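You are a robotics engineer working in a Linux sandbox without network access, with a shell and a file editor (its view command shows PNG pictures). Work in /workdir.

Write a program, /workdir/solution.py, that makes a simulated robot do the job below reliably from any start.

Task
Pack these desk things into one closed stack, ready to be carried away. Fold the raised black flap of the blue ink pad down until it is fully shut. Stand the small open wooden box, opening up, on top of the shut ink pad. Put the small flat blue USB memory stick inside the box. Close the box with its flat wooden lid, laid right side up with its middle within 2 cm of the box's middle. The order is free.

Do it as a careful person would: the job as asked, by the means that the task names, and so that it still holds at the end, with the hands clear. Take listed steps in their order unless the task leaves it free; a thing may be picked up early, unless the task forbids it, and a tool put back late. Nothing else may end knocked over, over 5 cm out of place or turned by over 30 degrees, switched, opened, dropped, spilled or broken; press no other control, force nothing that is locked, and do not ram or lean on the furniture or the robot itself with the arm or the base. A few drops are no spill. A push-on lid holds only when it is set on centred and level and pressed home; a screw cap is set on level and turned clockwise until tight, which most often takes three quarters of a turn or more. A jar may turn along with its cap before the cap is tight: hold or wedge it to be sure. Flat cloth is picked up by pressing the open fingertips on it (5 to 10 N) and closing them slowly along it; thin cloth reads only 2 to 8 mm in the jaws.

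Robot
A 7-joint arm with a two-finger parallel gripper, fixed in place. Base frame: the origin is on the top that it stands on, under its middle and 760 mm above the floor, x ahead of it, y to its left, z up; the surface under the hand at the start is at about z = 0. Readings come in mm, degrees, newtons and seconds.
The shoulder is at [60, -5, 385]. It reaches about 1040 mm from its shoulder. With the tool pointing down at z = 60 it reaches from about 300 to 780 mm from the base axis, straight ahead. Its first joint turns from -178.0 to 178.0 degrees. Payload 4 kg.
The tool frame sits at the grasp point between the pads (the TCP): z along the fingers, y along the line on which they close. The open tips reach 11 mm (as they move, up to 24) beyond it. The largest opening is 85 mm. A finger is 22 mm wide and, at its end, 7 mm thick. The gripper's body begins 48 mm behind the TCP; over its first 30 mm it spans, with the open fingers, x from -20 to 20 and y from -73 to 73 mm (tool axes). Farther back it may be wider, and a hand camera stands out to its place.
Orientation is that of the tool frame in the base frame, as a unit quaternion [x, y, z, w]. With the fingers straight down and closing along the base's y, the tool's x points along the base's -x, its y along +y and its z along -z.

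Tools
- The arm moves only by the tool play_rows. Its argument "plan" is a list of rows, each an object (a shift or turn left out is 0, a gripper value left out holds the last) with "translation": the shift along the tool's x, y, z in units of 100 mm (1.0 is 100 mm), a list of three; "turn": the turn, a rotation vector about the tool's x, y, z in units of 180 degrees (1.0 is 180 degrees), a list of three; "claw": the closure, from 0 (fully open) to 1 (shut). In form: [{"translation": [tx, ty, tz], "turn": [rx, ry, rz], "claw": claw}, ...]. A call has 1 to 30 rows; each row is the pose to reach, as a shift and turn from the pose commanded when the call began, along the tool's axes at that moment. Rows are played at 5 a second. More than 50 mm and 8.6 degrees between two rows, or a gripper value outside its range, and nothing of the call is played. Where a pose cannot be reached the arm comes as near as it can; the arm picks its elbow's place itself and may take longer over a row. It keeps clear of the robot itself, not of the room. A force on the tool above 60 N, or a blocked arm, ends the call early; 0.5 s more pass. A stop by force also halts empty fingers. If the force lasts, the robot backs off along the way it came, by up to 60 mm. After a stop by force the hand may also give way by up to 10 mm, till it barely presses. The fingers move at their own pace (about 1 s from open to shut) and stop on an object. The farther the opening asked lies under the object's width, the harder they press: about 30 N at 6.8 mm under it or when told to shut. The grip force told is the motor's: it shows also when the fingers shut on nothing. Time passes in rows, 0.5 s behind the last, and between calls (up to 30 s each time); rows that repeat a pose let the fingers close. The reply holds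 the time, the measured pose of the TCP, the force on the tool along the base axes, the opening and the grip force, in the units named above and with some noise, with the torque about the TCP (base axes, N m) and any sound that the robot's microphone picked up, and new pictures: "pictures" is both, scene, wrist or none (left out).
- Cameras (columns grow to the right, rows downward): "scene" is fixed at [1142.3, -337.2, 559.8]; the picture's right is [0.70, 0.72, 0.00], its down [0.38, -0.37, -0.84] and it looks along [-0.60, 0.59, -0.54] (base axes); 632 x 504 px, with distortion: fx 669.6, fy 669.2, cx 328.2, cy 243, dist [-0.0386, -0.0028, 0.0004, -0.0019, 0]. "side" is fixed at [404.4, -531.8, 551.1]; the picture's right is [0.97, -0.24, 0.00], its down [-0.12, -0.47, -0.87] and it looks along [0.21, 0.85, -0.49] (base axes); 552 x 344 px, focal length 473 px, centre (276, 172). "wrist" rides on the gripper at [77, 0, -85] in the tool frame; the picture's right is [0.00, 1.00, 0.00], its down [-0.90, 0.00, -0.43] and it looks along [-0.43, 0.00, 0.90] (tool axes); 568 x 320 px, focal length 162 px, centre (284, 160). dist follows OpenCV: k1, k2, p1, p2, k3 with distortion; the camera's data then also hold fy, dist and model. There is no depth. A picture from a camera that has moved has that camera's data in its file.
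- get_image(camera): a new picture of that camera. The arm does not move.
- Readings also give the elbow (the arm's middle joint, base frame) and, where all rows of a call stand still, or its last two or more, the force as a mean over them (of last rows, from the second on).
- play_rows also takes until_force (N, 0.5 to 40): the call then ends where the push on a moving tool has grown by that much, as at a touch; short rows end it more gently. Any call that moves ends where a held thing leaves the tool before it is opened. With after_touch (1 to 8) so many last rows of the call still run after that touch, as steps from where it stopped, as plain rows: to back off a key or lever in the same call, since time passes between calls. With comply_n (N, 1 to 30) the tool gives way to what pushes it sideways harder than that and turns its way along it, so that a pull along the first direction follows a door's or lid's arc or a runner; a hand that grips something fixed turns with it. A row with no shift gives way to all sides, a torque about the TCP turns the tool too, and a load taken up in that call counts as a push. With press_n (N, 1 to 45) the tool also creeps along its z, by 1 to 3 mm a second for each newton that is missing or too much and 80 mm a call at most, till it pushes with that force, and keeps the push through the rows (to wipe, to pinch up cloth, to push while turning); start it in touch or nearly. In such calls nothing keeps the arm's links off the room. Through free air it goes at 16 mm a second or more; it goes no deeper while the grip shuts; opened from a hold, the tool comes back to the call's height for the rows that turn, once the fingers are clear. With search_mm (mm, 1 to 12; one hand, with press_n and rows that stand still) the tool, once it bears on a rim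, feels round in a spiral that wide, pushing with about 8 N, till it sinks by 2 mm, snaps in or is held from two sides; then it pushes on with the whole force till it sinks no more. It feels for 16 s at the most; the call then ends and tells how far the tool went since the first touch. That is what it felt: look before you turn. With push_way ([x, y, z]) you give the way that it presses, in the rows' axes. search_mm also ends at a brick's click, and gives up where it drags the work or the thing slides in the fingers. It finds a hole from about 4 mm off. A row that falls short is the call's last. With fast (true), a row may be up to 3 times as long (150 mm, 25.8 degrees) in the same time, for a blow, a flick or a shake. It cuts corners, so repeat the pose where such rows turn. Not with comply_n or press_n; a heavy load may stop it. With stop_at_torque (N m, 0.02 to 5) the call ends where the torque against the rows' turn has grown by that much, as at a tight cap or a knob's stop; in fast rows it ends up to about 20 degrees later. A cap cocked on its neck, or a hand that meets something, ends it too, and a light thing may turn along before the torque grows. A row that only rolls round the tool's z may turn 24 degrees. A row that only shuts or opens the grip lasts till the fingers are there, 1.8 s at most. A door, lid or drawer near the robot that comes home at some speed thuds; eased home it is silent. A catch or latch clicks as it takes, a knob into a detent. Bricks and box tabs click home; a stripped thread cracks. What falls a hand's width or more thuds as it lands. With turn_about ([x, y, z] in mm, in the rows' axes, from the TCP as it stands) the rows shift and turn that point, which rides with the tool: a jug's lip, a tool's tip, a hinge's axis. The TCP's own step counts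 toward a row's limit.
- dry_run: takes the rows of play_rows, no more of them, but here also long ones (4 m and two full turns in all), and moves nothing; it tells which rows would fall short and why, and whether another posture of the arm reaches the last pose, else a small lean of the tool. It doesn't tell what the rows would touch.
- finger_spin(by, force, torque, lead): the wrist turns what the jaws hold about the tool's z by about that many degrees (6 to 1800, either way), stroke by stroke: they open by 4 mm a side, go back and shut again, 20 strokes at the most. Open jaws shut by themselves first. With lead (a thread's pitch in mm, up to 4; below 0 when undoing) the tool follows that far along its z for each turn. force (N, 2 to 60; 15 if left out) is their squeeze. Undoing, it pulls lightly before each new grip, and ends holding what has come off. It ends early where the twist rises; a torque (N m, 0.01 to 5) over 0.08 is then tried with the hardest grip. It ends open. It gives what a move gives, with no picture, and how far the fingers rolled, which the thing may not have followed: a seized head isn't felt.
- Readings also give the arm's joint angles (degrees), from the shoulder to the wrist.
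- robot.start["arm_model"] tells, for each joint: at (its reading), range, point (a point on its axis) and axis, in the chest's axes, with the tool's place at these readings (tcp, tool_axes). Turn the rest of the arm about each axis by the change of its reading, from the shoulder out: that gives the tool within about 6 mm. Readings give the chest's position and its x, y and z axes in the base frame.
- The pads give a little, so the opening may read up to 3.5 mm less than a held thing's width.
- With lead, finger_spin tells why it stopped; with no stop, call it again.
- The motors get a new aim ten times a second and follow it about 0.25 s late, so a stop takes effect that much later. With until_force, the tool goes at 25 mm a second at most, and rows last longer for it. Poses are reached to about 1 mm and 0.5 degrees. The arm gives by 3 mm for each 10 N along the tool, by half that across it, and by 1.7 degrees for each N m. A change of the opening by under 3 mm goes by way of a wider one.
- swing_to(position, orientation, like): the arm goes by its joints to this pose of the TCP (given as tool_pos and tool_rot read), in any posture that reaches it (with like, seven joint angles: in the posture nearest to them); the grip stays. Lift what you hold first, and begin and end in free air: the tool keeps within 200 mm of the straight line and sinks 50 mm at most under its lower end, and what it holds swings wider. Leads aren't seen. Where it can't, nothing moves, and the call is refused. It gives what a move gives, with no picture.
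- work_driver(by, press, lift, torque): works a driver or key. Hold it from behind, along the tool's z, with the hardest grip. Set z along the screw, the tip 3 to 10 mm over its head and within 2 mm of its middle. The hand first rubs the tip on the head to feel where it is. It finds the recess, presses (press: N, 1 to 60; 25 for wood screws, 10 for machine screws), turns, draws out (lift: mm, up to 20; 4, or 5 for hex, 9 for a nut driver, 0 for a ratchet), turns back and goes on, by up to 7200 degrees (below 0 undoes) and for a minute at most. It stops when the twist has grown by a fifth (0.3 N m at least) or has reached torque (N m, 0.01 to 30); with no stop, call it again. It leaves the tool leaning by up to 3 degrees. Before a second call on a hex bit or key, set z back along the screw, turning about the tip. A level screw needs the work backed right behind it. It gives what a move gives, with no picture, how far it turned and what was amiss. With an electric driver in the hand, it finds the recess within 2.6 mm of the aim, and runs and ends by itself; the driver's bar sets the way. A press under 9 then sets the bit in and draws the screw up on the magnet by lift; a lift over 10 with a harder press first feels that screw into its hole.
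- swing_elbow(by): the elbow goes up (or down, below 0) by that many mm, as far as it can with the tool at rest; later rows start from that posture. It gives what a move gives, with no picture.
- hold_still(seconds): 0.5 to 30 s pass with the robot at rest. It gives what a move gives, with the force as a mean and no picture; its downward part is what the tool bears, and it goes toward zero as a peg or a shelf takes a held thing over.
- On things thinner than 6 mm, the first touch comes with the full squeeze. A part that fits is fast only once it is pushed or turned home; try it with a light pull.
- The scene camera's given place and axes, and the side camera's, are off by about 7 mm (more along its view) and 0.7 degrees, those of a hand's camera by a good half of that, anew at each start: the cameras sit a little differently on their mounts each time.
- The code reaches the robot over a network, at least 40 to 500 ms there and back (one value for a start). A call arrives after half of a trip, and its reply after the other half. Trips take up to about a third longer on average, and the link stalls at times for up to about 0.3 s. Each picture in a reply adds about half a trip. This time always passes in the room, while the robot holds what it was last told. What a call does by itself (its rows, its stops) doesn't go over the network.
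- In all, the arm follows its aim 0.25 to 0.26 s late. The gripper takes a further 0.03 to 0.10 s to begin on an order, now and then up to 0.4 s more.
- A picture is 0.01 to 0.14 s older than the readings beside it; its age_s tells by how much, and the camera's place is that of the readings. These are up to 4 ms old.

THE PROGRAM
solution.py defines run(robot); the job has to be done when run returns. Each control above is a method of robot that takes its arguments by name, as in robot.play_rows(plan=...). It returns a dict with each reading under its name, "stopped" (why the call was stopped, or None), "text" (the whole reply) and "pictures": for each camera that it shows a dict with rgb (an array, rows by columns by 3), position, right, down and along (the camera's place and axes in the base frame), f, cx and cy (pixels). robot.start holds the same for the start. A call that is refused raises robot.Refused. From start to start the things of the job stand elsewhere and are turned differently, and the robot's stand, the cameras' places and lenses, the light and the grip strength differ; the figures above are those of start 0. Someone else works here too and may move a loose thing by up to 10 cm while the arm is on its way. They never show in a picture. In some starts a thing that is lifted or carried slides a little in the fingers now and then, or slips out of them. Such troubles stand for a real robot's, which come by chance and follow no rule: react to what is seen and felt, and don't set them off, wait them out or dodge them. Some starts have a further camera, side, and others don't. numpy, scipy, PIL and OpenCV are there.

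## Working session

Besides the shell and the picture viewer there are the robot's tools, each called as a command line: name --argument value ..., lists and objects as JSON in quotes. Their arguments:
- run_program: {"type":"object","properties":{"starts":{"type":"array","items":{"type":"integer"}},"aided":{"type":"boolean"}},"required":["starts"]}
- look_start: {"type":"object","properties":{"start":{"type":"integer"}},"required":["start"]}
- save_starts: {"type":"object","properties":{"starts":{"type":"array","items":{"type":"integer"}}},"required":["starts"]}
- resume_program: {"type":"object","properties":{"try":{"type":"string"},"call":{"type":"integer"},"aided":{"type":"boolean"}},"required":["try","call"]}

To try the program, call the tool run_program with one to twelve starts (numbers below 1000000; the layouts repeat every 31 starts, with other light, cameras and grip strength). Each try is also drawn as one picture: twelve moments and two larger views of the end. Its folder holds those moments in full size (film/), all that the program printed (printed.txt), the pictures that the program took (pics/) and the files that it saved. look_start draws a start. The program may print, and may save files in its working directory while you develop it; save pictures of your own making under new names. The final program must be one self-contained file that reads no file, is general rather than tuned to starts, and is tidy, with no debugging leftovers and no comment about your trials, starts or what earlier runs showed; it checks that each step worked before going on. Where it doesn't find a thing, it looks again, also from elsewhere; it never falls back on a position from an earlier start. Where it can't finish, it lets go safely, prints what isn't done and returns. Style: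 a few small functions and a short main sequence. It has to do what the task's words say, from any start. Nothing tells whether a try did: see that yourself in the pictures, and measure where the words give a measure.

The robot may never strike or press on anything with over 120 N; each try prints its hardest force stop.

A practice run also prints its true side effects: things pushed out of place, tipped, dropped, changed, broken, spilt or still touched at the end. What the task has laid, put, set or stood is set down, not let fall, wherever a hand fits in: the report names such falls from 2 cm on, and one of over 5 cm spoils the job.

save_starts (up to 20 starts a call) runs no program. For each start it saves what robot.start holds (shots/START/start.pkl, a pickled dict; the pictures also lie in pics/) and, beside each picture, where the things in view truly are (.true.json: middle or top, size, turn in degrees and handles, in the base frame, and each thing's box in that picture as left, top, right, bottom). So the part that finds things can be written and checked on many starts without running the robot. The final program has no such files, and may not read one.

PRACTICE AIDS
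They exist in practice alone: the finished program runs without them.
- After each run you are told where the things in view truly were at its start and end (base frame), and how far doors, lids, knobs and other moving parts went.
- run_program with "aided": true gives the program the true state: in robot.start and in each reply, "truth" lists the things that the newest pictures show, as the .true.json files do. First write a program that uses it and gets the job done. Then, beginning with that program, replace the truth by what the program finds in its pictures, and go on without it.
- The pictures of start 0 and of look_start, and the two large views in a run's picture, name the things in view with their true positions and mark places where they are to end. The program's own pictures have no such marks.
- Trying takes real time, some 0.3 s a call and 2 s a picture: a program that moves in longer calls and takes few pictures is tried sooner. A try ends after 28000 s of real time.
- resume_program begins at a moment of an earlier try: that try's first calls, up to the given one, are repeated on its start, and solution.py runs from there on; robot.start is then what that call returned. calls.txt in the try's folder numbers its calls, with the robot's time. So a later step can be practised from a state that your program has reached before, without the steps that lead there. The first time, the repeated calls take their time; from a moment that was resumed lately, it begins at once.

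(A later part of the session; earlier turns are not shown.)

```bash
cd /workdir && sed -n 420,850p solution.py
```

```text
        sweep = UP * wrap(bearing(goal.at) - bearing(start.at))
        roll = self.joints[6] + wrap(wrist_roll(start) - self.joints[6])
        swing = UP * (wrist_roll(goal) - roll + wrap(bearing(wrist(goal)) - bearing(wrist(start))))
        lean = turn_vector((turn(swing) @ start.axes).T @ goal.axes)
        legs = int(max(abs(swing[2]) / 45, abs(sweep[2]) / 15)) + 1
        for part in np.arange(1, legs + 1) / legs:
            at = turn(sweep * part) @ (start.at + (turn(-sweep) @ goal.at - start.at) * part)
            self.follow([Pose(at, turn(swing * part) @ start.axes @ turn(lean * part))])
            self.tuck_elbow()
        self.follow([goal])

    def tuck_elbow(self):
        """Keeps the elbow high and a little to the left; turning the hand makes it sag sideways."""
        off = 20 - self.joints[2]
        if abs(off) > 10:
            like = self.joints + off * np.array([0.55, 0, 1, 0, -0.7, 0, 0.55])
            quaternion = Rotation.from_matrix(self.pose.axes).as_quat()
            try:
                self.read(self.robot.swing_to(position=self.pose.at.tolist(), orientation=quaternion.tolist(),
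                                              like=like.tolist()))
            except self.robot.Refused:
                self.read(self.robot.swing_elbow(by=300))

    def rise_to(self, height):
        if height > self.pose.at[2] + 3:
            self.follow([self.pose.moved(UP * (height - self.pose.at[2]))], step=20)

    def reach_round(self, grasp, thing, opening):
        """Comes down from above until the open fingers are at grasp; true if something is in their way."""
        self.travel(grasp.moved(UP * 60))
        self.set_opening(opening)
        touched = self.follow([grasp.moved(20 * thing.axes[:, 2]), grasp], step=5, until_force=4)
        return touched and tip_height(thing.inverse().then(self.pose), opening) > 3

    def set_opening(self, width):
        self.held_width = None
        self.read(self.robot.play_rows(plan=[{"claw": 1 - width / FULLY_OPEN}]))

    def picture(self):
        """A picture from the hand camera, with the outlines of the fingers that hide part of it."""
        picture = self.robot.get_image(camera="wrist")["pictures"]["wrist"]
        gap, tip = self.opening / 2 - 1, tip_reach(self.opening) + 2
        finger = np.array([(12, gap + 10, tip), (12, gap, tip), (-12, gap, tip), (-12, gap, -35),
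                           (-12, 0, -35), (-12, 0, -60), (20, 80, -60), (16, 45 + gap / 2, -25)])
        return dict(picture, hidden=[self.pose.point(finger * (1, side, 1)) for side in (-1, 1)])


# ---------------------------------------------------------------- keeping track of the things

class Bench:
    """The hand, the calibration, where each thing was last seen and where it last lay on the desk."""

    def __init__(self, robot):
        self.robot, self.hand = robot, Hand(robot)
        self.mount, self.desk, self.squared = np.zeros(6), 0.0, False
        self.pictures, self.views, self.seen, self.home = [], [], {}, {}
        self.middle = self.hand.pose.at * (1, 1, 0)

    def view(self):
        return View(self.hand.picture(), self.mount)

    def perches(self, kind, views, near, radius):
        """The areas round near where the kind may lie higher than the desk: on the stack or on the lid."""
        areas = []
        if PAD in self.seen and apart(near, self.seen[PAD].at) < radius:
            areas += [(self.seen[PAD].at + UP * height, 80) for height in {kind.seat, min(20, kind.seat)}]
        if kind is not LID and (lid := locate(LID, views, [(np.r_[near[:2], self.desk], 100)])):
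            areas.append((lid.point(UP * LID.outlines[0].height), 55))
        return areas

    def note(self, kinds, views, near, radius, close=False):
        """Looks for the kinds round near, in close views also leaning or off the desk; returns those found."""
        found = {}
        for kind in kinds:
            loose = close and kind in MOVES
            areas = [(np.r_[near[:2], self.desk], radius)] + (self.perches(kind, views, near, radius) if loose else [])
            if pose := locate(kind, views, areas, may_lean=loose):
                found[kind] = self.seen[kind] = pose
        return found

    def glance(self, kinds):
        """A rough look for the kinds with the fixed camera."""
        picture = self.robot.get_image(camera="scene")["pictures"]["scene"]
        return self.note(kinds, [View(picture)], self.middle, 500)

    def survey(self, sideways=0):
        """Pictures from four sides, high over the middle of the things."""
        outward = self.middle - SHOULDER * (1, 1, 0)
        centre = Pose(SHOULDER * (1, 1, 0), turn(UP * bearing(outward)))
        distance, way = np.clip(np.linalg.norm(outward), 380, 560), 1 if self.hand.joints[6] > 0 else -1
        self.hand.set_opening(FULLY_OPEN)
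        pictures = []
        for out, height, yaw, pitch in (0, 220, 100, 0), (50, 190, 35, 15), (-30, 170, -35, 0), (30, 190, -100, 15):
            self.hand.travel(centre.then(Pose((distance + out, sideways, height), hand_axes(way * yaw, pitch))))
            pictures.append(self.hand.picture())
        return pictures

    def look(self, spot):
        """Two close views of a spot: one from above, one from a little towards the middle."""
        def stand(axes):
            back = axes[:, 0] * (1, 1, 0) * (17 + 140 * axes[2, 0])
            return spot.level(self.desk).then(Pose(UP * LOOK_HEIGHT - back, axes))

        first = stand(easiest(lambda axes: strain(stand(axes)), (0, 90, 180, 270))[1])
        self.hand.rise_to(self.desk + LOOK_HEIGHT)
        self.hand.set_opening(FULLY_OPEN)
        self.views = []
        for pose in first.moved(70 * turn(UP * bearing(self.middle - spot.at))[:, 0]), first:
            self.hand.travel(pose)
            self.views.append(self.view())
        return self.views

    def find(self, kind):
        """The kind's pose from close by, searching more widely if it is not where it was last seen."""
        for sideways in (0, 0, 60, -60, 0):
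            for _ in range(2 if kind in self.seen else 0):
                spot = self.seen[kind]
                if not self.note([kind], self.look(spot), spot.at, 200, close=True):
                    break
                if apart(spot.at, self.seen[kind].at) < 40:
                    return self.seen[kind]
            self.hand.rise_to(self.desk + LOOK_HEIGHT)
            views = [View(picture, self.mount) for picture in self.survey(sideways)]
            found = self.note([kind], views, self.middle, 380) or self.glance([kind])
            if not found and kind is LID and (pose := leaning_lid(self.look(self.seen[BOX]), self.seen[BOX])):
                self.seen[LID] = pose
                return pose
        self.seen.pop(kind, None)
        raise Stuck(f"the {kind.name} is not to be found")


def get_bearings(bench):
    """Finds the things roughly, calibrates the hand camera over them and finds them again with it."""
    kinds = (OPEN_PAD, BOX, STICK, LID)
    if bench.glance(kinds):
        bench.middle = np.mean([pose.at for pose in bench.seen.values()], axis=0)
    bench.pictures = bench.survey()
    bench.mount, bench.desk = calibrate(bench.pictures, bench.hand.pose.at)
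    if bench.note(kinds, [View(picture, bench.mount) for picture in bench.pictures], bench.middle, 350):
        bench.middle = np.mean([pose.at for pose in bench.seen.values()], axis=0) * (1, 1, 0)
    return True


# ---------------------------------------------------------------- the flap

def on_flap(angle, out, behind=0):
    """A point by the flap, in the pad's frame with x away from the hinge."""
    return np.array([-37, 0, 8]) + turn([0, -angle, 0]) @ (out, 0, behind)


def pad_match(view, front, angle):
    """For each pixel of the pad, drawn in this frame with its flap at angle, how well the view agrees (-1 to 1)."""
    corners = np.array([(1, 1, 1), (1, -1, 1), (-1, -1, 1), (-1, 1, 1)])
    flap = [on_flap(angle, 36 + 36 * x, 6) + (0, 55 * y, 0) for x, y, _ in corners]
    drawn = np.zeros(view.clear.shape, np.uint8)
    for label, face in (1, corners * (36, 55, 10)), (2, corners * (30, 48, 13)), (1, flap):
        cv2.fillPoly(drawn, [np.int32(view.pixels(front.point(face)).round())], label)
    return 2 * np.where(drawn == 1, view.colour["black"], view.colour["ink"])[drawn * view.clear > 0] - 1


def flap_state(views, pad):
    """The pad's frame with x away from the hinge, and the flap's angle."""
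    states = product((pad.turned(90), pad.turned(-90)), range(0, 111, 10))
    return max(states, key=lambda state: sum(pad_match(view, *state).sum() for view in views))


def fold_flap(bench, front, angle):
    """Sweeps the shut fingers over the flap from behind and presses it home; returns the height felt."""
    hand = bench.hand
    points = [on_flap(lean, 58, 8) - (11, 0, 0) for lean in range(110, 9, -10)]

    def pose_at(point, axes):
        return front.then(Pose(point - tip_reach(0) * axes[:, 2], axes))

    start = points[0] - (22, 0, 0)
    _, axes = easiest(lambda axes: max(strain(pose_at(point, axes)) for point in (start, points[-1])), max_roll=10)
    behind, *path = (pose_at(point, axes) for point in (start, *points))
    hand.travel(behind.moved(UP * 40))
    hand.set_opening(0)
    if hand.follow([behind], until_force=3):
        raise Mishap("something is in the way behind the flap")
    hand.follow(path[:2], step=12, until_force=8)
    if angle > 80 and np.mean(pad_match(bench.view(), front, min(angle, 95)) < -0.8) > 0.4:
        raise Mishap("the flap is not where it was")
    hand.follow(path[2:], step=12, until_force=8)
    if not hand.follow([hand.pose.moved(-18 * UP)], step=0.35, until_force=4):
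        raise Mishap("the fingers missed the flap")
    return tip_height(hand.pose, 0)


def shut_flap(bench):
    """Folds the flap down; true if it is then felt and seen to be shut."""
    pad = bench.find(OPEN_PAD)
    desk = fold_flap(bench, *flap_state(bench.views, pad)) - PAD.outlines[0].height
    if abs(desk - bench.desk) > 6:
        return False
    bench.mount, bench.desk = calibrate(bench.pictures, bench.middle, desk + 0.5)
    return PAD in bench.note([PAD], bench.look(pad), pad.at, 15)


# ---------------------------------------------------------------- moving things

def seat(bench, kind):
    """Where the kind belongs, going by where the thing under it was last seen."""
    return bench.seen[MOVES[kind].onto].level(bench.desk + kind.seat)


def in_place(bench, kind):
    if kind not in bench.seen or MOVES[kind].onto not in bench.seen:
        return False
    off = seat(bench, kind).inverse().then(bench.seen[kind])
    askew = 0 if kind is STICK else max(abs(wrap(bearing(off.axes[:, 0]), 180)), off.tilt())
    return max(np.linalg.norm(off.at[:2]), askew) < MOVES[kind].slack and abs(off.at[2]) < 5


def on_rim(bench, pose):
    return pose.at[2] > bench.desk + LID.seat - 5


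def covers_box(bench):
    """Whether the lid lies on the box so nearly right that a squeeze from the sides will line the two up."""
    if LID not in bench.home:
        return False
    off = seat(bench, LID).inverse().then(bench.seen[LID])
    return all(abs(off.at) < (5, 18, 5)) and max(abs(wrap(bearing(off.axes[:, 0]), 180)), off.tilt()) < 8


def either_way(pose, grip):
    """The easier of the two hand poses that put a thing, held at grip, at this pose or turned half round."""
    return min((pose.turned(yaw).then(grip.inverse()) for yaw in (0, 180)), key=strain)


def drag(bench, kind):
    """Slides a thing that cannot be gripped where it lies towards bare desk, under the shut fingertips."""
    hand, pose = bench.hand, bench.seen[kind]
    ground, top = pose.level(bench.desk), pose.point(4 * UP)
    ends = [ground.turned(yaw).point((55, 0, 0)) for yaw in range(0, 360, 30) if yaw % 180]
    shift = max(ends, key=lambda end: share(bench.views, "desk", grid(end, 50, 5)).mean()
                - abs(apart(end, SHOULDER) - 500) / 1000) - ground.at
    shift *= 0.55 if kind is STICK else 1
    frame = Pose(top, turn(UP * bearing(top - bench.seen[PAD].at)))
    _, axes = easiest(lambda axes: strain(frame.then(fingertips_at(0, axes, 0))), max_roll=20)
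    touch = frame.then(fingertips_at(0, axes, 0))
    hand.rise_to(bench.desk + LOOK_HEIGHT)
    hand.set_opening(0)
    hand.travel(touch.moved(UP * 55))
    if hand.follow([touch.moved(UP * -8)], step=4, until_force=3) and hand.pose.at[2] < touch.at[2] + 25:
        hand.follow([hand.pose] * 10 + [hand.pose.moved(shift)], step=4, press_n=4)
        bench.seen[kind] = pose.moved(shift / 2)


def plan_grasp(bench, kind, pose, tips):
    """The easiest hand pose to take the thing with the fingertips at tips and seat it; None if there is none."""
    move = MOVES[kind]

    def effort(axes):
        hold = fingertips_at(tips, axes, move.width)
        return strain(pose.then(hold)) + strain(either_way(seat(bench, kind), hold.inverse()))

    cost, axes = easiest(effort, max_roll=move.roll)
    return pose.then(fingertips_at(tips, axes, move.width)) if cost < 12 and pose.tilt() < 25 else None


def take_hold(bench, kind):
    """Grips the thing; returns its pose in the hand, or None if the fingers don't get at it."""
    hand, move, pose = bench.hand, MOVES[kind], bench.find(kind)
    tips = UP * (bench.desk + BOX.seat + 25 - pose.at[2] if on_rim(bench, pose) else move.tips)
    if pose.at[2] < bench.desk + 3 or kind not in bench.home:
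        bench.home[kind] = pose
    grasp = plan_grasp(bench, kind, pose, tips)
    if grasp is None:
        return None
    blocked = hand.reach_round(grasp, pose, move.opening)
    pose = confirm(kind, bench.view(), pose)
    if pose is None:
        raise Mishap(f"the {kind.name} is not where it was")
    if blocked:
        return None
    hand.set_opening(move.width - 9)
    if not -5 < hand.opening - move.width < 4:
        hand.set_opening(move.opening)
        return None
    hand.held_width, grip = hand.opening, hand.pose.inverse().then(pose)
    upright = abs(grip.axes[1, 2]) < 0.05
    return grip.moved((0, -grip.point(tips)[1], 0)) if upright else grip


def take_aim(bench, kind, grip):
    """From beside the seat, measures the held thing and the one it goes onto.

    Returns the grip, or None if the seat is not ready: moved away or, for the lid, without the stick.
    """
    hand, move = bench.hand, MOVES[kind]
    over = either_way(seat(bench, kind), grip).moved(UP * (move.carry - kind.seat))
    heading = turn(UP * (bearing(over.axes[:, 1]) + 90))
    hand.travel(min((over.moved(heading @ (-45, side, 0)) for side in (-90, 90)),
                    key=lambda pose: strain(pose) + apart(pose.at, hand.pose.at) / 100))
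    view = bench.view()
    held = fit(kind, [view], hand.pose.then(grip), (3, 1, 0, 0, 0, 1))[1]
    corners = sides(kind.outlines[0], 4).reshape(-1, 3)
    view.hide(held.point(corners[cv2.convexHull(np.float32(corners[:, :2]), returnPoints=False)[:, 0]]))
    base = confirm(move.onto, view, bench.seen[move.onto])
    if base is None:
        return None
    bench.seen[move.onto] = base
    if kind is LID and (share([view], "blue", base.point(grid(UP * 14, 40, 2) * (1, 0.6, 1))) > 0.6).mean() < 0.02:
        return None
    return hand.pose.inverse().then(held) if move.onto is PAD or in_place(bench, move.onto) else None


def put_down(bench, kind, grip, pose):
    """Lowers the held thing at this pose until it touches, and lets it go."""
    hand, move, goal = bench.hand, MOVES[kind], either_way(pose, grip)
    hand.travel(goal.moved(UP * (bench.desk + move.carry - pose.at[2])))
    hand.follow([goal.moved(UP * 8)], step=5, until_force=3)
    hand.follow([goal.moved(UP * -6)], step=2, until_force=3)
    hand.set_opening(move.release)


def transfer(bench, kind):
    """Carries the thing to its seat, or back to the desk if what it goes onto has been moved."""
    hand, move = bench.hand, MOVES[kind]
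    grip = take_hold(bench, kind)
    if grip is None:
        if not (kind is LID and on_rim(bench, bench.seen[LID])):
            drag(bench, kind)
        return
    try:
        lift = max(8, bench.desk + move.carry - hand.pose.then(grip).at[2])
        hand.follow([hand.pose.moved(UP * lift)], step=12)
        aimed = take_aim(bench, kind, grip)
        put_down(bench, kind, aimed or grip, seat(bench, kind) if aimed else bench.home[kind])
    finally:
        if hand.held_width:
            hand.follow([hand.pose.moved(UP * -(move.carry + 5))], step=4, until_force=3)
            hand.set_opening(move.release)
        bench.seen[kind] = hand.pose.then(grip)
    if not aimed:
        bench.find(move.onto)


def square_up(bench):
    """Squeezes the lid and the box into line and, if they stand off the pad's middle, sets the two on it."""
    hand, box, middle = bench.hand, bench.seen[BOX], seat(bench, BOX)
    both = box.moved(box.axes[:, 1] * box.inverse().point(bench.seen[LID].at)[1] / 2)
    grasp = plan_grasp(bench, BOX, both, UP * MOVES[BOX].tips)
    if grasp is None or hand.reach_round(grasp, both, FULLY_OPEN):
        return
    grip = grasp.inverse().then(both)
    try:
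        hand.set_opening(MOVES[BOX].width - 4)
        if apart(both.at, middle.at) > 4:
            goal = grasp.moved(middle.at - both.at)
            hand.follow([hand.pose.moved(4 * UP), goal.moved(4 * UP), goal.moved(-2 * UP)], step=2, until_force=3)
        bench.seen[BOX] = hand.pose.then(grip).level(middle.at[2])
    finally:
        hand.set_opening(FULLY_OPEN)


def next_to_move(bench):
    """Looks at the stack and returns the lowest thing that is not in place, or None if all are."""
    views, near = bench.look(bench.seen[PAD]), bench.seen[PAD].at
    if LID in bench.home:
        lid = bench.note([LID], views, near, 200, close=True).get(LID) or bench.find(LID)
        if lid.at[2] > bench.desk + 4:
            return None if bench.squared and in_place(bench, BOX) and in_place(bench, LID) else LID
    for kind in BOX, STICK:
        if not (bench.note([kind], views, near, 90, close=True) and in_place(bench, kind)):
            return kind
    return LID


def build_stack(bench):
    """Moves the next thing to its seat, or squares up the lid that has been laid on; true if nothing is left."""
    kind = next_to_move(bench)
    bench.squared = kind is LID and not bench.squared and covers_box(bench)
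    if bench.squared:
        square_up(bench)
    elif kind:
        transfer(bench, kind)
    return not kind


def persist(step, bench, tries):
    """Repeats a step until it tells that it is done."""
    for _ in range(tries):
        try:
            if step(bench):
                return
        except (Mishap, bench.robot.Refused) as mishap:
            print("Trying again:", mishap)
    raise Stuck("too many tries")


def run(robot):
    bench = Bench(robot)
    try:
        persist(get_bearings, bench, 2)
        persist(shut_flap, bench, 6)
        persist(build_stack, bench, 24)
        print("The stack is packed.")
    except Stuck as reason:
        left = [f"the {kind.name} is not in place" for kind in MOVES if not in_place(bench, kind)]
        print(f"Not finished ({reason}):", "; ".join(["the flap is not shut"] * (PAD not in bench.seen) + left))
    with suppress(Mishap, robot.Refused):
        bench.hand.rise_to(bench.desk + CLEAR_HEIGHT)
```

```bash
cd /workdir && cmp dev/main.py dev/main_v7.py && echo same; md5sum solution.py dev/main.py
```

```text
same
b718eb317e01c46ad47ad5b741b0914c  solution.py
b718eb317e01c46ad47ad5b741b0914c  dev/main.py
```

run_program --starts '[198,199,200,201,202,203,204,205,206,207,208,209]'

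```text
start 198: the program ran to its end; ended at 272 s after 182 calls; force stops 0; side effects: none; picture: runs/031_start198/film.png
truly, at the start (base frame, mm): ink pad lid middle [624.0, 189.0, 1.0], turned to 110.1 degrees (shut 0.0, open 180.0); wooden card box middle [533.0, 133.0, -28.0], turned 89.0 degrees; ink pad middle [668.0, 157.0, -33.0], turned 54.0 degrees; blue memory stick middle [480.0, 308.0, -35.0], turned 180.0 degrees; wooden lid middle [600.0, 385.0, -36.0], turned 180.0 degrees; sponge middle [240.0, 175.0, -24.0]; cordless desk lamp middle [310.0, -101.0, 188.0], turned 180.0 degrees; microfibre cloth middle [523.0, -69.0, -37.0]
truly, at the end (base frame, mm): ink pad lid middle [668.0, 156.0, -26.0], turned to -0.0 degrees (shut 0.0, open 180.0); wooden card box middle [667.0, 158.0, -12.0], turned 55.0 degrees; ink pad middle [668.0, 156.0, -33.0], turned 54.0 degrees; blue memory stick middle [663.0, 155.0, -15.0], turned 143.0 degrees; wooden lid middle [667.0, 158.0, 1.0], turned -125.0 degrees; battery pack middle [790.0, 0.0, -12.0], turned 180.0 degrees; battery pack middle [800.0, -70.0, -12.0], turned -170.0 degrees; spray bottle trigger middle [695.0, -137.0, 140.0], turned to -0.0 degrees (shut 0.0, open 20.0); microfibre cloth middle [523.0, -69.0, -37.0]; spray bottle middle [725.0, -145.0, 72.0], turned -15.0 degrees; battery charger middle [880.0, -50.0, -23.0], turned 180.0 degrees; water bottle middle [630.0, -180.0, 67.0], turned 180.0 degrees; lid middle [630.0, -180.0, 170.0], turned 180.0 degrees; keyboard middle [970.0, 165.0, -27.0], turned -179.0 degrees; orange memory stick middle [980.0, 41.0, -35.0], turned -160.0 degrees; desk mains cord middle [483.0, -237.0, -27.0]
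truly, parts that move: ink pad lid turns from 0 (shut) to 180 (open) degrees: 110.1 at the start, -0 to 110.1 on the way, -0 at the end; spray bottle trigger turns from 0 (shut) to 20 (open) degrees: -0 at the start, -0 to -0 on the way, -0 at the end
The stack is packed.

start 199: the program ran to its end; ended at 265 s after 200 calls; force stops 0; side effects: none; picture: runs/031_start199/film.png
truly, at the start (base frame, mm): ink pad lid middle [542.0, 204.0, 41.0], turned to 110.1 degrees (shut 0.0, open 180.0); wooden card box middle [630.0, 253.0, 12.0], turned 128.0 degrees; ink pad middle [488.0, 198.0, 7.0], turned -84.0 degrees; blue memory stick middle [620.0, 92.0, 5.0], turned 0.0 degrees; wooden lid middle [450.0, 7.0, 4.0], turned 0.0 degrees; spray bottle trigger middle [405.0, 537.0, 180.0], turned to -0.0 degrees (shut 0.0, open 20.0); battery pack middle [310.0, 400.0, 28.0], turned 0.0 degrees; lid middle [470.0, 580.0, 210.0], turned 0.0 degrees; spray bottle middle [375.0, 545.0, 112.0], turned 165.0 degrees; battery pack middle [300.0, 470.0, 28.0], turned 10.0 degrees; battery charger middle [220.0, 450.0, 17.0], turned 0.0 degrees; water bottle middle [470.0, 580.0, 107.0], turned 0.0 degrees; orange memory stick middle [120.0, 358.0, 5.0], turned 20.0 degrees; keyboard middle [130.0, 235.0, 13.0], turned 1.0 degrees; microfibre cloth middle [577.0, 469.0, 3.0]; pen middle [115.0, 535.0, 5.0], turned 17.0 degrees
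truly, at the end (base frame, mm): ink pad lid middle [487.0, 198.0, 14.0], turned to -0.0 degrees (shut 0.0, open 180.0); wooden card box middle [488.0, 198.0, 28.0], turned -84.0 degrees; ink pad middle [487.0, 198.0, 7.0], turned -84.0 degrees; blue memory stick middle [488.0, 203.0, 25.0], turned 6.0 degrees; wooden lid middle [488.0, 198.0, 41.0], turned 96.0 degrees; battery pack middle [310.0, 400.0, 28.0], turned 0.0 degrees; microfibre cloth middle [577.0, 469.0, 3.0]; spray bottle trigger middle [405.0, 537.0, 180.0], turned to -0.0 degrees (shut 0.0, open 20.0); battery pack middle [300.0, 470.0, 28.0], turned 10.0 degrees; spray bottle middle [375.0, 545.0, 112.0], turned 165.0 degrees; keyboard middle [130.0, 235.0, 13.0], turned 1.0 degrees; sponge middle [860.0, 225.0, 16.0]; lid middle [470.0, 580.0, 210.0], turned 0.0 degrees; battery charger middle [220.0, 450.0, 17.0], turned 0.0 degrees; water bottle middle [470.0, 580.0, 107.0], turned 0.0 degrees; orange memory stick middle [120.0, 358.0, 5.0], turned 20.0 degrees
truly, parts that move: ink pad lid turns from 0 (shut) to 180 (open) degrees: 110.1 at the start, -0 to 110.1 on the way, -0 at the end; spray bottle trigger turns from 0 (shut) to 20 (open) degrees: -0 at the start, -0 to -0 on the way, -0 at the end; desk lamp switch slides from 0 (shut) to 2 (open) mm: -0 at the start, -0 to -0 on the way, -0 at the end
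The stack is packed.

start 200: the program ran to its end; ended at 332 s after 187 calls; force stops 0; side effects: none; picture: runs/031_start200/film.png
truly, at the start (base frame, mm): ink pad lid middle [602.0, 145.0, 41.0], turned to 110.1 degrees (shut 0.0, open 180.0); wooden card box middle [622.0, 336.0, 12.0], turned 34.0 degrees; ink pad middle [627.0, 194.0, 7.0], turned 153.0 degrees; blue memory stick middle [620.0, 92.0, 5.0], turned 0.0 degrees; wooden lid middle [448.0, 12.0, 4.0], turned 0.0 degrees
truly, at the end (base frame, mm): ink pad lid middle [627.0, 194.0, 14.0], turned to -0.0 degrees (shut 0.0, open 180.0); wooden card box middle [628.0, 194.0, 28.0], turned -26.0 degrees; ink pad middle [627.0, 194.0, 7.0], turned 153.0 degrees; blue memory stick middle [631.0, 190.0, 25.0], turned -115.0 degrees; wooden lid middle [628.0, 194.0, 41.0], turned -26.0 degrees; sponge middle [860.0, 225.0, 16.0]; microfibre cloth middle [577.0, 469.0, 3.0]; battery pack middle [310.0, 400.0, 28.0], turned 0.0 degrees; cordless desk lamp middle [790.0, 501.0, 228.0], turned 0.0 degrees; spray bottle trigger middle [405.0, 537.0, 180.0], turned to -0.0 degrees (shut 0.0, open 20.0); water bottle middle [470.0, 580.0, 107.0], turned 0.0 degrees; lid middle [470.0, 580.0, 210.0], turned 0.0 degrees; spray bottle middle [375.0, 545.0, 112.0], turned 165.0 degrees; battery pack middle [300.0, 470.0, 28.0], turned 10.0 degrees
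truly, parts that move: ink pad lid turns from 0 (shut) to 180 (open) degrees: 110.1 at the start, -0 to 110.1 on the way, -0 at the end; spray bottle trigger turns from 0 (shut) to 20 (open) degrees: -0 at the start, -0 to -0 on the way, -0 at the end; desk lamp switch slides from 0 (shut) to 2 (open) mm: -0 at the start, -0 to -0 on the way, -0 at the end
The stack is packed.

start 201: the program ran to its end; ended at 380 s after 240 calls; force stops 0; side effects: none; picture: runs/031_start201/film.png
truly, at the start (base frame, mm): ink pad lid middle [518.0, 237.0, 41.0], turned to 110.1 degrees (shut 0.0, open 180.0); wooden card box middle [706.0, 260.0, 12.0], turned 168.0 degrees; ink pad middle [477.0, 273.0, 7.0], turned -131.0 degrees; blue memory stick middle [620.0, 92.0, 5.0], turned 0.0 degrees; wooden lid middle [344.0, 77.0, 4.0], turned 0.0 degrees
truly, at the end (base frame, mm): ink pad lid middle [477.0, 273.0, 14.0], turned to -0.0 degrees (shut 0.0, open 180.0); wooden card box middle [477.0, 273.0, 28.0], turned -132.0 degrees; ink pad middle [477.0, 273.0, 7.0], turned -131.0 degrees; blue memory stick middle [479.0, 277.0, 25.0], turned -44.0 degrees; wooden lid middle [477.0, 273.0, 41.0], turned 49.0 degrees; battery pack middle [310.0, 400.0, 28.0], turned 0.0 degrees; microfibre cloth middle [577.0, 469.0, 3.0]; spray bottle trigger middle [405.0, 537.0, 180.0], turned to -0.0 degrees (shut 0.0, open 20.0); battery pack middle [300.0, 470.0, 28.0], turned 10.0 degrees; spray bottle middle [375.0, 545.0, 112.0], turned 165.0 degrees; lid middle [470.0, 580.0, 210.0], turned 0.0 degrees; water bottle middle [470.0, 580.0, 107.0], turned 0.0 degrees; battery charger middle [220.0, 450.0, 17.0], turned 0.0 degrees; keyboard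 middle [130.0, 235.0, 13.0], turned 1.0 degrees; orange memory stick middle [120.0, 358.0, 5.0], turned 20.0 degrees; sponge middle [860.0, 225.0, 16.0]
truly, parts that move: ink pad lid turns from 0 (shut) to 180 (open) degrees: 110.1 at the start, -0 to 110.1 on the way, -0 at the end; spray bottle trigger turns from 0 (shut) to 20 (open) degrees: -0 at the start, -0 to -0 on the way, -0 at the end; desk lamp switch slides from 0 (shut) to 2 (open) mm: -0 at the start, -0 to -0 on the way, -0 at the end
Trying again: the box is not where it was
Trying again: the thing slipped out of the fingers
The stack is packed.

start 202: the program ran to its end; ended at 343 s after 222 calls; force stops 0; side effects: none; picture: runs/031_start202/film.png
truly, at the start (base frame, mm): ink pad lid middle [538.0, 177.0, 41.0], turned to 110.1 degrees (shut 0.0, open 180.0); wooden card box middle [607.0, 301.0, 12.0], turned -80.0 degrees; ink pad middle [524.0, 124.0, 7.0], turned -15.0 degrees; blue memory stick middle [620.0, 92.0, 5.0], turned 0.0 degrees; wooden lid middle [422.0, 28.0, 4.0], turned 0.0 degrees
truly, at the end (base frame, mm): ink pad lid middle [524.0, 124.0, 14.0], turned to -0.0 degrees (shut 0.0, open 180.0); wooden card box middle [524.0, 127.0, 28.0], turned 164.0 degrees; ink pad middle [524.0, 124.0, 7.0], turned -15.0 degrees; blue memory stick middle [527.0, 125.0, 25.0], turned -106.0 degrees; wooden lid middle [523.0, 127.0, 41.0], turned -16.0 degrees; battery pack middle [310.0, 400.0, 28.0], turned 0.0 degrees; microfibre cloth middle [577.0, 469.0, 3.0]; sponge middle [860.0, 225.0, 16.0]; battery pack middle [300.0, 470.0, 28.0], turned 10.0 degrees; keyboard middle [130.0, 235.0, 13.0], turned 1.0 degrees; spray bottle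 trigger middle [405.0, 537.0, 180.0], turned to -0.0 degrees (shut 0.0, open 20.0); spray bottle middle [375.0, 545.0, 112.0], turned 165.0 degrees; battery charger middle [220.0, 450.0, 17.0], turned 0.0 degrees
truly, parts that move: ink pad lid turns from 0 (shut) to 180 (open) degrees: 110.1 at the start, -0 to 110.1 on the way, -0 at the end; spray bottle trigger turns from 0 (shut) to 20 (open) degrees: -0 at the start, -0 to -0 on the way, -0 at the end
Trying again: the memory stick is not where it was
The stack is packed.

start 203: the program ran to its end; ended at 364 s after 259 calls; force stops 0; side effects: none; picture: runs/031_start203/film.png
truly, at the start (base frame, mm): ink pad lid middle [410.0, 254.0, 41.0], turned to 110.1 degrees (shut 0.0, open 180.0); wooden card box middle [615.0, 291.0, 12.0], turned 32.0 degrees; ink pad middle [454.0, 286.0, 7.0], turned 126.0 degrees; blue memory stick middle [620.0, 92.0, 5.0], turned 0.0 degrees; wooden lid middle [412.0, 57.0, 4.0], turned 0.0 degrees
truly, at the end (base frame, mm): ink pad lid middle [455.0, 286.0, 14.0], turned to -0.0 degrees (shut 0.0, open 180.0); wooden card box middle [454.0, 285.0, 28.0], turned -54.0 degrees; ink pad middle [455.0, 286.0, 7.0], turned 126.0 degrees; blue memory stick middle [459.0, 282.0, 25.0], turned -142.0 degrees; wooden lid middle [455.0, 284.0, 41.0], turned -54.0 degrees; battery pack middle [310.0, 400.0, 28.0], turned 0.0 degrees; microfibre cloth middle [577.0, 469.0, 3.0]; spray bottle trigger middle [405.0, 537.0, 180.0], turned to -0.0 degrees (shut 0.0, open 20.0); battery pack middle [300.0, 470.0, 28.0], turned 10.0 degrees; spray bottle middle [375.0, 545.0, 112.0], turned 165.0 degrees; water bottle middle [470.0, 580.0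, 107.0], turned 0.0 degrees; battery charger middle [220.0, 450.0, 17.0], turned 0.0 degrees; keyboard middle [130.0, 235.0, 13.0], turned 1.0 degrees; orange memory stick middle [120.0, 358.0, 5.0], turned 20.0 degrees; desk mains cord middle [617.0, 637.0, 13.0]; sponge middle [860.0, 225.0, 16.0]
truly, parts that move: ink pad lid turns from 0 (shut) to 180 (open) degrees: 110.1 at the start, 0 to 110.1 on the way, -0 at the end; spray bottle trigger turns from 0 (shut) to 20 (open) degrees: -0 at the start, -0 to -0 on the way, -0 at the end; backup key slides from 0 (shut) to 2 (open) mm: -0 at the start, -0 to -0 on the way, -0 at the end
Trying again: the memory stick is not where it was
The stack is packed.

start 204: the program ran to its end; ended at 255 s after 188 calls; force stops 0; side effects: none; picture: runs/031_start204/film.png
truly, at the start (base frame, mm): ink pad lid middle [531.0, 328.0, 1.0], turned to 110.1 degrees (shut 0.0, open 180.0); wooden card box middle [493.0, 202.0, -28.0], turned -159.0 degrees; ink pad middle [578.0, 357.0, -33.0], turned 121.0 degrees; blue memory stick middle [480.0, 358.0, -35.0], turned 180.0 degrees; wooden lid middle [655.0, 478.0, -36.0], turned 180.0 degrees; sponge middle [240.0, 225.0, -24.0]; microfibre cloth middle [523.0, -19.0, -37.0]; cordless desk lamp middle [310.0, -51.0, 188.0], turned 180.0 degrees; lid middle [630.0, -130.0, 170.0], turned 180.0 degrees; spray bottle trigger middle [695.0, -87.0, 140.0], turned to -0.0 degrees (shut 0.0, open 20.0)
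truly, at the end (base frame, mm): ink pad lid middle [578.0, 357.0, -26.0], turned to -0.0 degrees (shut 0.0, open 180.0); wooden card box middle [577.0, 356.0, -12.0], turned -59.0 degrees; ink pad middle [578.0, 357.0, -33.0], turned 121.0 degrees; blue memory stick middle [579.0, 353.0, -15.0], turned -146.0 degrees; wooden lid middle [576.0, 357.0, 1.0], turned -59.0 degrees; battery pack middle [790.0, 50.0, -12.0], turned 180.0 degrees; sponge middle [240.0, 225.0, -24.0]; microfibre cloth middle [523.0, -19.0, -37.0]; keyboard middle [970.0, 215.0, -27.0], turned -179.0 degrees; battery pack middle [800.0, -20.0, -12.0], turned -170.0 degrees; spray bottle trigger middle [695.0, -87.0, 140.0], turned to -0.0 degrees (shut 0.0, open 20.0)
truly, parts that move: ink pad lid turns from 0 (shut) to 180 (open) degrees: 110.1 at the start, -0 to 110.1 on the way, -0 at the end; spray bottle trigger turns from 0 (shut) to 20 (open) degrees: -0 at the start, -0 to -0 on the way, -0 at the end; desk lamp switch slides from 0 (shut) to 2 (open) mm: -0 at the start, -0 to -0 on the way, -0 at the end
The stack is packed.

start 205: the program ran to its end; ended at 369 s after 217 calls; force stops 0; side effects: none; picture: runs/031_start205/film.png
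truly, at the start (base frame, mm): ink pad lid middle [592.0, 185.0, 41.0], turned to 110.1 degrees (shut 0.0, open 180.0); wooden card box middle [736.0, 237.0, 12.0], turned -102.0 degrees; ink pad middle [542.0, 163.0, 7.0], turned -66.0 degrees; blue memory stick middle [620.0, 92.0, 5.0], turned 0.0 degrees; wooden lid middle [438.0, 24.0, 4.0], turned 0.0 degrees
truly, at the end (base frame, mm): ink pad lid middle [542.0, 163.0, 14.0], turned to -0.0 degrees (shut 0.0, open 180.0); wooden card box middle [544.0, 163.0, 28.0], turned 112.0 degrees; ink pad middle [542.0, 163.0, 7.0], turned -66.0 degrees; blue memory stick middle [548.0, 161.0, 25.0], turned -158.0 degrees; wooden lid middle [543.0, 166.0, 43.0], turned -68.0 degrees; microfibre cloth middle [577.0, 469.0, 3.0]; battery pack middle [310.0, 400.0, 28.0], turned 0.0 degrees; sponge middle [860.0, 225.0, 16.0]; spray bottle trigger middle [405.0, 537.0, 180.0], turned to -0.0 degrees (shut 0.0, open 20.0); battery pack middle [300.0, 470.0, 28.0], turned 10.0 degrees; spray bottle middle [375.0, 545.0, 112.0], turned 165.0 degrees; lid middle [470.0, 580.0, 210.0], turned 0.0 degrees; water bottle middle [470.0, 580.0, 107.0], turned 0.0 degrees; keyboard middle [130.0, 235.0, 13.0], turned 1.0 degrees; battery charger middle [220.0, 450.0, 17.0], turned 0.0 degrees
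truly, parts that move: ink pad lid turns from 0 (shut) to 180 (open) degrees: 110.1 at the start, -0 to 110.1 on the way, -0 at the end; spray bottle trigger turns from 0 (shut) to 20 (open) degrees: -0 at the start, -0 to -0 on the way, -0 at the end; desk lamp switch slides from 0 (shut) to 2 (open) mm: -0 at the start, -0 to -0 on the way, -0 at the end
Trying again: the thing slipped out of the fingers
Trying again: the thing slipped out of the fingers
The stack is packed.

start 206: the program ran to its end; ended at 260 s after 190 calls; force stops 0; side effects: none; picture: runs/031_start206/film.png
truly, at the start (base frame, mm): ink pad lid middle [626.0, 190.0, 1.0], turned to 110.1 degrees (shut 0.0, open 180.0); wooden card box middle [539.0, 166.0, -28.0], turned -131.0 degrees; ink pad middle [677.0, 210.0, -33.0], turned 112.0 degrees; blue memory stick middle [480.0, 308.0, -35.0], turned -180.0 degrees; wooden lid middle [782.0, 348.0, -36.0], turned -180.0 degrees; sponge middle [240.0, 175.0, -24.0]
truly, at the end (base frame, mm): ink pad lid middle [677.0, 209.0, -26.0], turned to -0.0 degrees (shut 0.0, open 180.0); wooden card box middle [675.0, 208.0, -12.0], turned 111.0 degrees; ink pad middle [677.0, 209.0, -33.0], turned 112.0 degrees; blue memory stick middle [674.0, 214.0, -15.0], turned 21.0 degrees; wooden lid middle [674.0, 208.0, 1.0], turned 111.0 degrees; battery pack middle [790.0, 0.0, -12.0], turned -180.0 degrees; keyboard middle [970.0, 165.0, -27.0], turned -179.0 degrees; battery pack middle [800.0, -70.0, -12.0], turned -170.0 degrees; microfibre cloth middle [523.0, -69.0, -37.0]; spray bottle trigger middle [695.0, -137.0, 140.0], turned to -0.0 degrees (shut 0.0, open 20.0); battery charger middle [880.0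, -50.0, -23.0], turned 180.0 degrees; spray bottle middle [725.0, -145.0, 72.0], turned -15.0 degrees; orange memory stick middle [980.0, 42.0, -35.0], turned -160.0 degrees; water bottle middle [630.0, -180.0, 67.0], turned -180.0 degrees; lid middle [630.0, -180.0, 170.0], turned 180.0 degrees
truly, parts that move: ink pad lid turns from 0 (shut) to 180 (open) degrees: 110.1 at the start, -0 to 110.1 on the way, -0 at the end; spray bottle trigger turns from 0 (shut) to 20 (open) degrees: -0 at the start, -0 to -0 on the way, -0 at the end
The stack is packed.

start 207: the program ran to its end; ended at 283 s after 210 calls; force stops 0; side effects: none; picture: runs/031_start207/film.png
truly, at the start (base frame, mm): ink pad lid middle [600.0, 151.0, 1.0], turned to 110.1 degrees (shut 0.0, open 180.0); wooden card box middle [506.0, 135.0, -28.0], turned 157.0 degrees; ink pad middle [640.0, 114.0, -33.0], turned 47.0 degrees; blue memory stick middle [480.0, 308.0, -35.0], turned 180.0 degrees; wooden lid middle [785.0, 314.0, -36.0], turned 180.0 degrees; cordless desk lamp middle [310.0, -101.0, 188.0], turned 180.0 degrees; desk mains plug middle [520.0, -288.0, 130.0], turned 180.0 degrees; lid middle [630.0, -180.0, 170.0], turned 180.0 degrees; desk lamp switch middle [263.0, -173.0, -18.0], slid to -0.0 (shut 0.0, open 2.0); desk mains cord middle [483.0, -237.0, -27.0]; water bottle middle [630.0, -180.0, 67.0], turned 180.0 degrees; spray bottle trigger middle [695.0, -137.0, 140.0], turned to -0.0 degrees (shut 0.0, open 20.0); microfibre cloth middle [523.0, -69.0, -37.0]; spray bottle middle [725.0, -145.0, 72.0], turned -15.0 degrees
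truly, at the end (base frame, mm): ink pad lid middle [640.0, 114.0, -26.0], turned to -0.0 degrees (shut 0.0, open 180.0); wooden card box middle [641.0, 115.0, -12.0], turned -134.0 degrees; ink pad middle [640.0, 114.0, -33.0], turned 47.0 degrees; blue memory stick middle [638.0, 110.0, -15.0], turned 134.0 degrees; wooden lid middle [642.0, 115.0, 1.0], turned -134.0 degrees; battery pack middle [790.0, 0.0, -12.0], turned 180.0 degrees; microfibre cloth middle [523.0, -69.0, -37.0]; spray bottle trigger middle [695.0, -137.0, 140.0], turned to -0.0 degrees (shut 0.0, open 20.0); battery pack middle [800.0, -70.0, -12.0], turned -170.0 degrees; spray bottle middle [725.0, -145.0, 72.0], turned -15.0 degrees; lid middle [630.0, -180.0, 170.0], turned 180.0 degrees; water bottle middle [630.0, -180.0, 67.0], turned 180.0 degrees; battery charger middle [880.0, -50.0, -23.0], turned 180.0 degrees; keyboard middle [970.0, 165.0, -27.0], turned -179.0 degrees; orange memory stick middle [980.0, 41.0, -35.0], turned -160.0 degrees; desk mains cord middle [483.0, -237.0, -27.0]
truly, parts that move: ink pad lid turns from 0 (shut) to 180 (open) degrees: 110.1 at the start, -0 to 110.1 on the way, -0 at the end; desk lamp switch slides from 0 (shut) to 2 (open) mm: -0 at the start, -0 to -0 on the way, -0 at the end; spray bottle trigger turns from 0 (shut) to 20 (open) degrees: -0 at the start, -0 to -0 on the way, -0 at the end; backup key slides from 0 (shut) to 2 (open) mm: -0 at the start, -0 to -0 on the way, -0 at the end
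Trying again: the thing slipped out of the fingers
The stack is packed.

start 208: the program ran to its end; ended at 298 s after 215 calls; force stops 0; side effects: none; picture: runs/031_start208/film.png
truly, at the start (base frame, mm): ink pad lid middle [584.0, 266.0, 1.0], turned to 110.1 degrees (shut 0.0, open 180.0); wooden card box middle [359.0, 150.0, -28.0], turned -87.0 degrees; ink pad middle [635.0, 285.0, -33.0], turned 111.0 degrees; blue memory stick middle [480.0, 308.0, -35.0], turned 180.0 degrees; wooden lid middle [659.0, 404.0, -36.0], turned 180.0 degrees; sponge middle [240.0, 175.0, -24.0]; microfibre cloth middle [523.0, -69.0, -37.0]; spray bottle trigger middle [695.0, -137.0, 140.0], turned to -0.0 degrees (shut 0.0, open 20.0); lid middle [630.0, -180.0, 170.0], turned 180.0 degrees
truly, at the end (base frame, mm): ink pad lid middle [635.0, 286.0, -26.0], turned to -0.0 degrees (shut 0.0, open 180.0); wooden card box middle [630.0, 285.0, -12.0], turned -69.0 degrees; ink pad middle [635.0, 286.0, -33.0], turned 111.0 degrees; blue memory stick middle [630.0, 279.0, -15.0], turned -158.0 degrees; wooden lid middle [630.0, 284.0, 1.0], turned -69.0 degrees; battery pack middle [790.0, 0.0, -12.0], turned 180.0 degrees; keyboard middle [970.0, 165.0, -27.0], turned -179.0 degrees; microfibre cloth middle [523.0, -69.0, -37.0]; battery pack middle [800.0, -70.0, -12.0], turned -170.0 degrees; spray bottle trigger middle [695.0, -137.0, 140.0], turned to -0.0 degrees (shut 0.0, open 20.0); battery charger middle [880.0, -50.0, -23.0], turned 180.0 degrees; sponge middle [240.0, 175.0, -24.0]; spray bottle middle [725.0, -145.0, 72.0], turned -15.0 degrees; orange memory stick middle [980.0, 41.0, -35.0], turned -160.0 degrees
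truly, parts that move: ink pad lid turns from 0 (shut) to 180 (open) degrees: 110.1 at the start, -0 to 110.1 on the way, -0 at the end; spray bottle trigger turns from 0 (shut) to 20 (open) degrees: -0 at the start, -0 to -0 on the way, -0 at the end; desk lamp switch slides from 0 (shut) to 2 (open) mm: -0 at the start, -0 to -0 on the way, -0 at the end
Trying again: the thing slipped out of the fingers
The stack is packed.

start 209: the program ran to its end; ended at 265 s after 175 calls; force stops 0; side effects: none; picture: runs/031_start209/film.png
truly, at the start (base frame, mm): ink pad lid middle [649.0, 219.0, 1.0], turned to 110.1 degrees (shut 0.0, open 180.0); wooden card box middle [392.0, 203.0, -28.0], turned -163.0 degrees; ink pad middle [654.0, 274.0, -33.0], turned 175.0 degrees; blue memory stick middle [480.0, 358.0, -35.0], turned 180.0 degrees; wooden lid middle [716.0, 437.0, -36.0], turned 180.0 degrees; sponge middle [240.0, 225.0, -24.0]
truly, at the end (base frame, mm): ink pad lid middle [655.0, 275.0, -26.0], turned to -0.0 degrees (shut 0.0, open 180.0); wooden card box middle [657.0, 272.0, -12.0], turned 174.0 degrees; ink pad middle [655.0, 275.0, -33.0], turned 175.0 degrees; blue memory stick middle [651.0, 273.0, -15.0], turned 85.0 degrees; wooden lid middle [657.0, 272.0, 1.0], turned 174.0 degrees; battery pack middle [790.0, 50.0, -12.0], turned 180.0 degrees; microfibre cloth middle [523.0, -19.0, -37.0]; battery pack middle [800.0, -20.0, -12.0], turned -170.0 degrees; spray bottle trigger middle [695.0, -87.0, 140.0], turned to -0.0 degrees (shut 0.0, open 20.0); keyboard middle [970.0, 215.0, -27.0], turned -179.0 degrees; spray bottle middle [725.0, -95.0, 72.0], turned -15.0 degrees; battery charger middle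 [880.0, 0.0, -23.0], turned 180.0 degrees; lid middle [630.0, -130.0, 170.0], turned 180.0 degrees; water bottle middle [630.0, -130.0, 67.0], turned 180.0 degrees; sponge middle [240.0, 225.0, -24.0]; orange memory stick middle [980.0, 91.0, -35.0], turned -160.0 degrees
truly, parts that move: ink pad lid turns from 0 (shut) to 180 (open) degrees: 110.1 at the start, -0 to 110.1 on the way, -0 at the end; spray bottle trigger turns from 0 (shut) to 20 (open) degrees: -0 at the start, -0 to -0 on the way, -0 at the end; desk lamp switch slides from 0 (shut) to 2 (open) mm: -0 at the start, -0 to -0 on the way, -0 at the end
The stack is packed.
```

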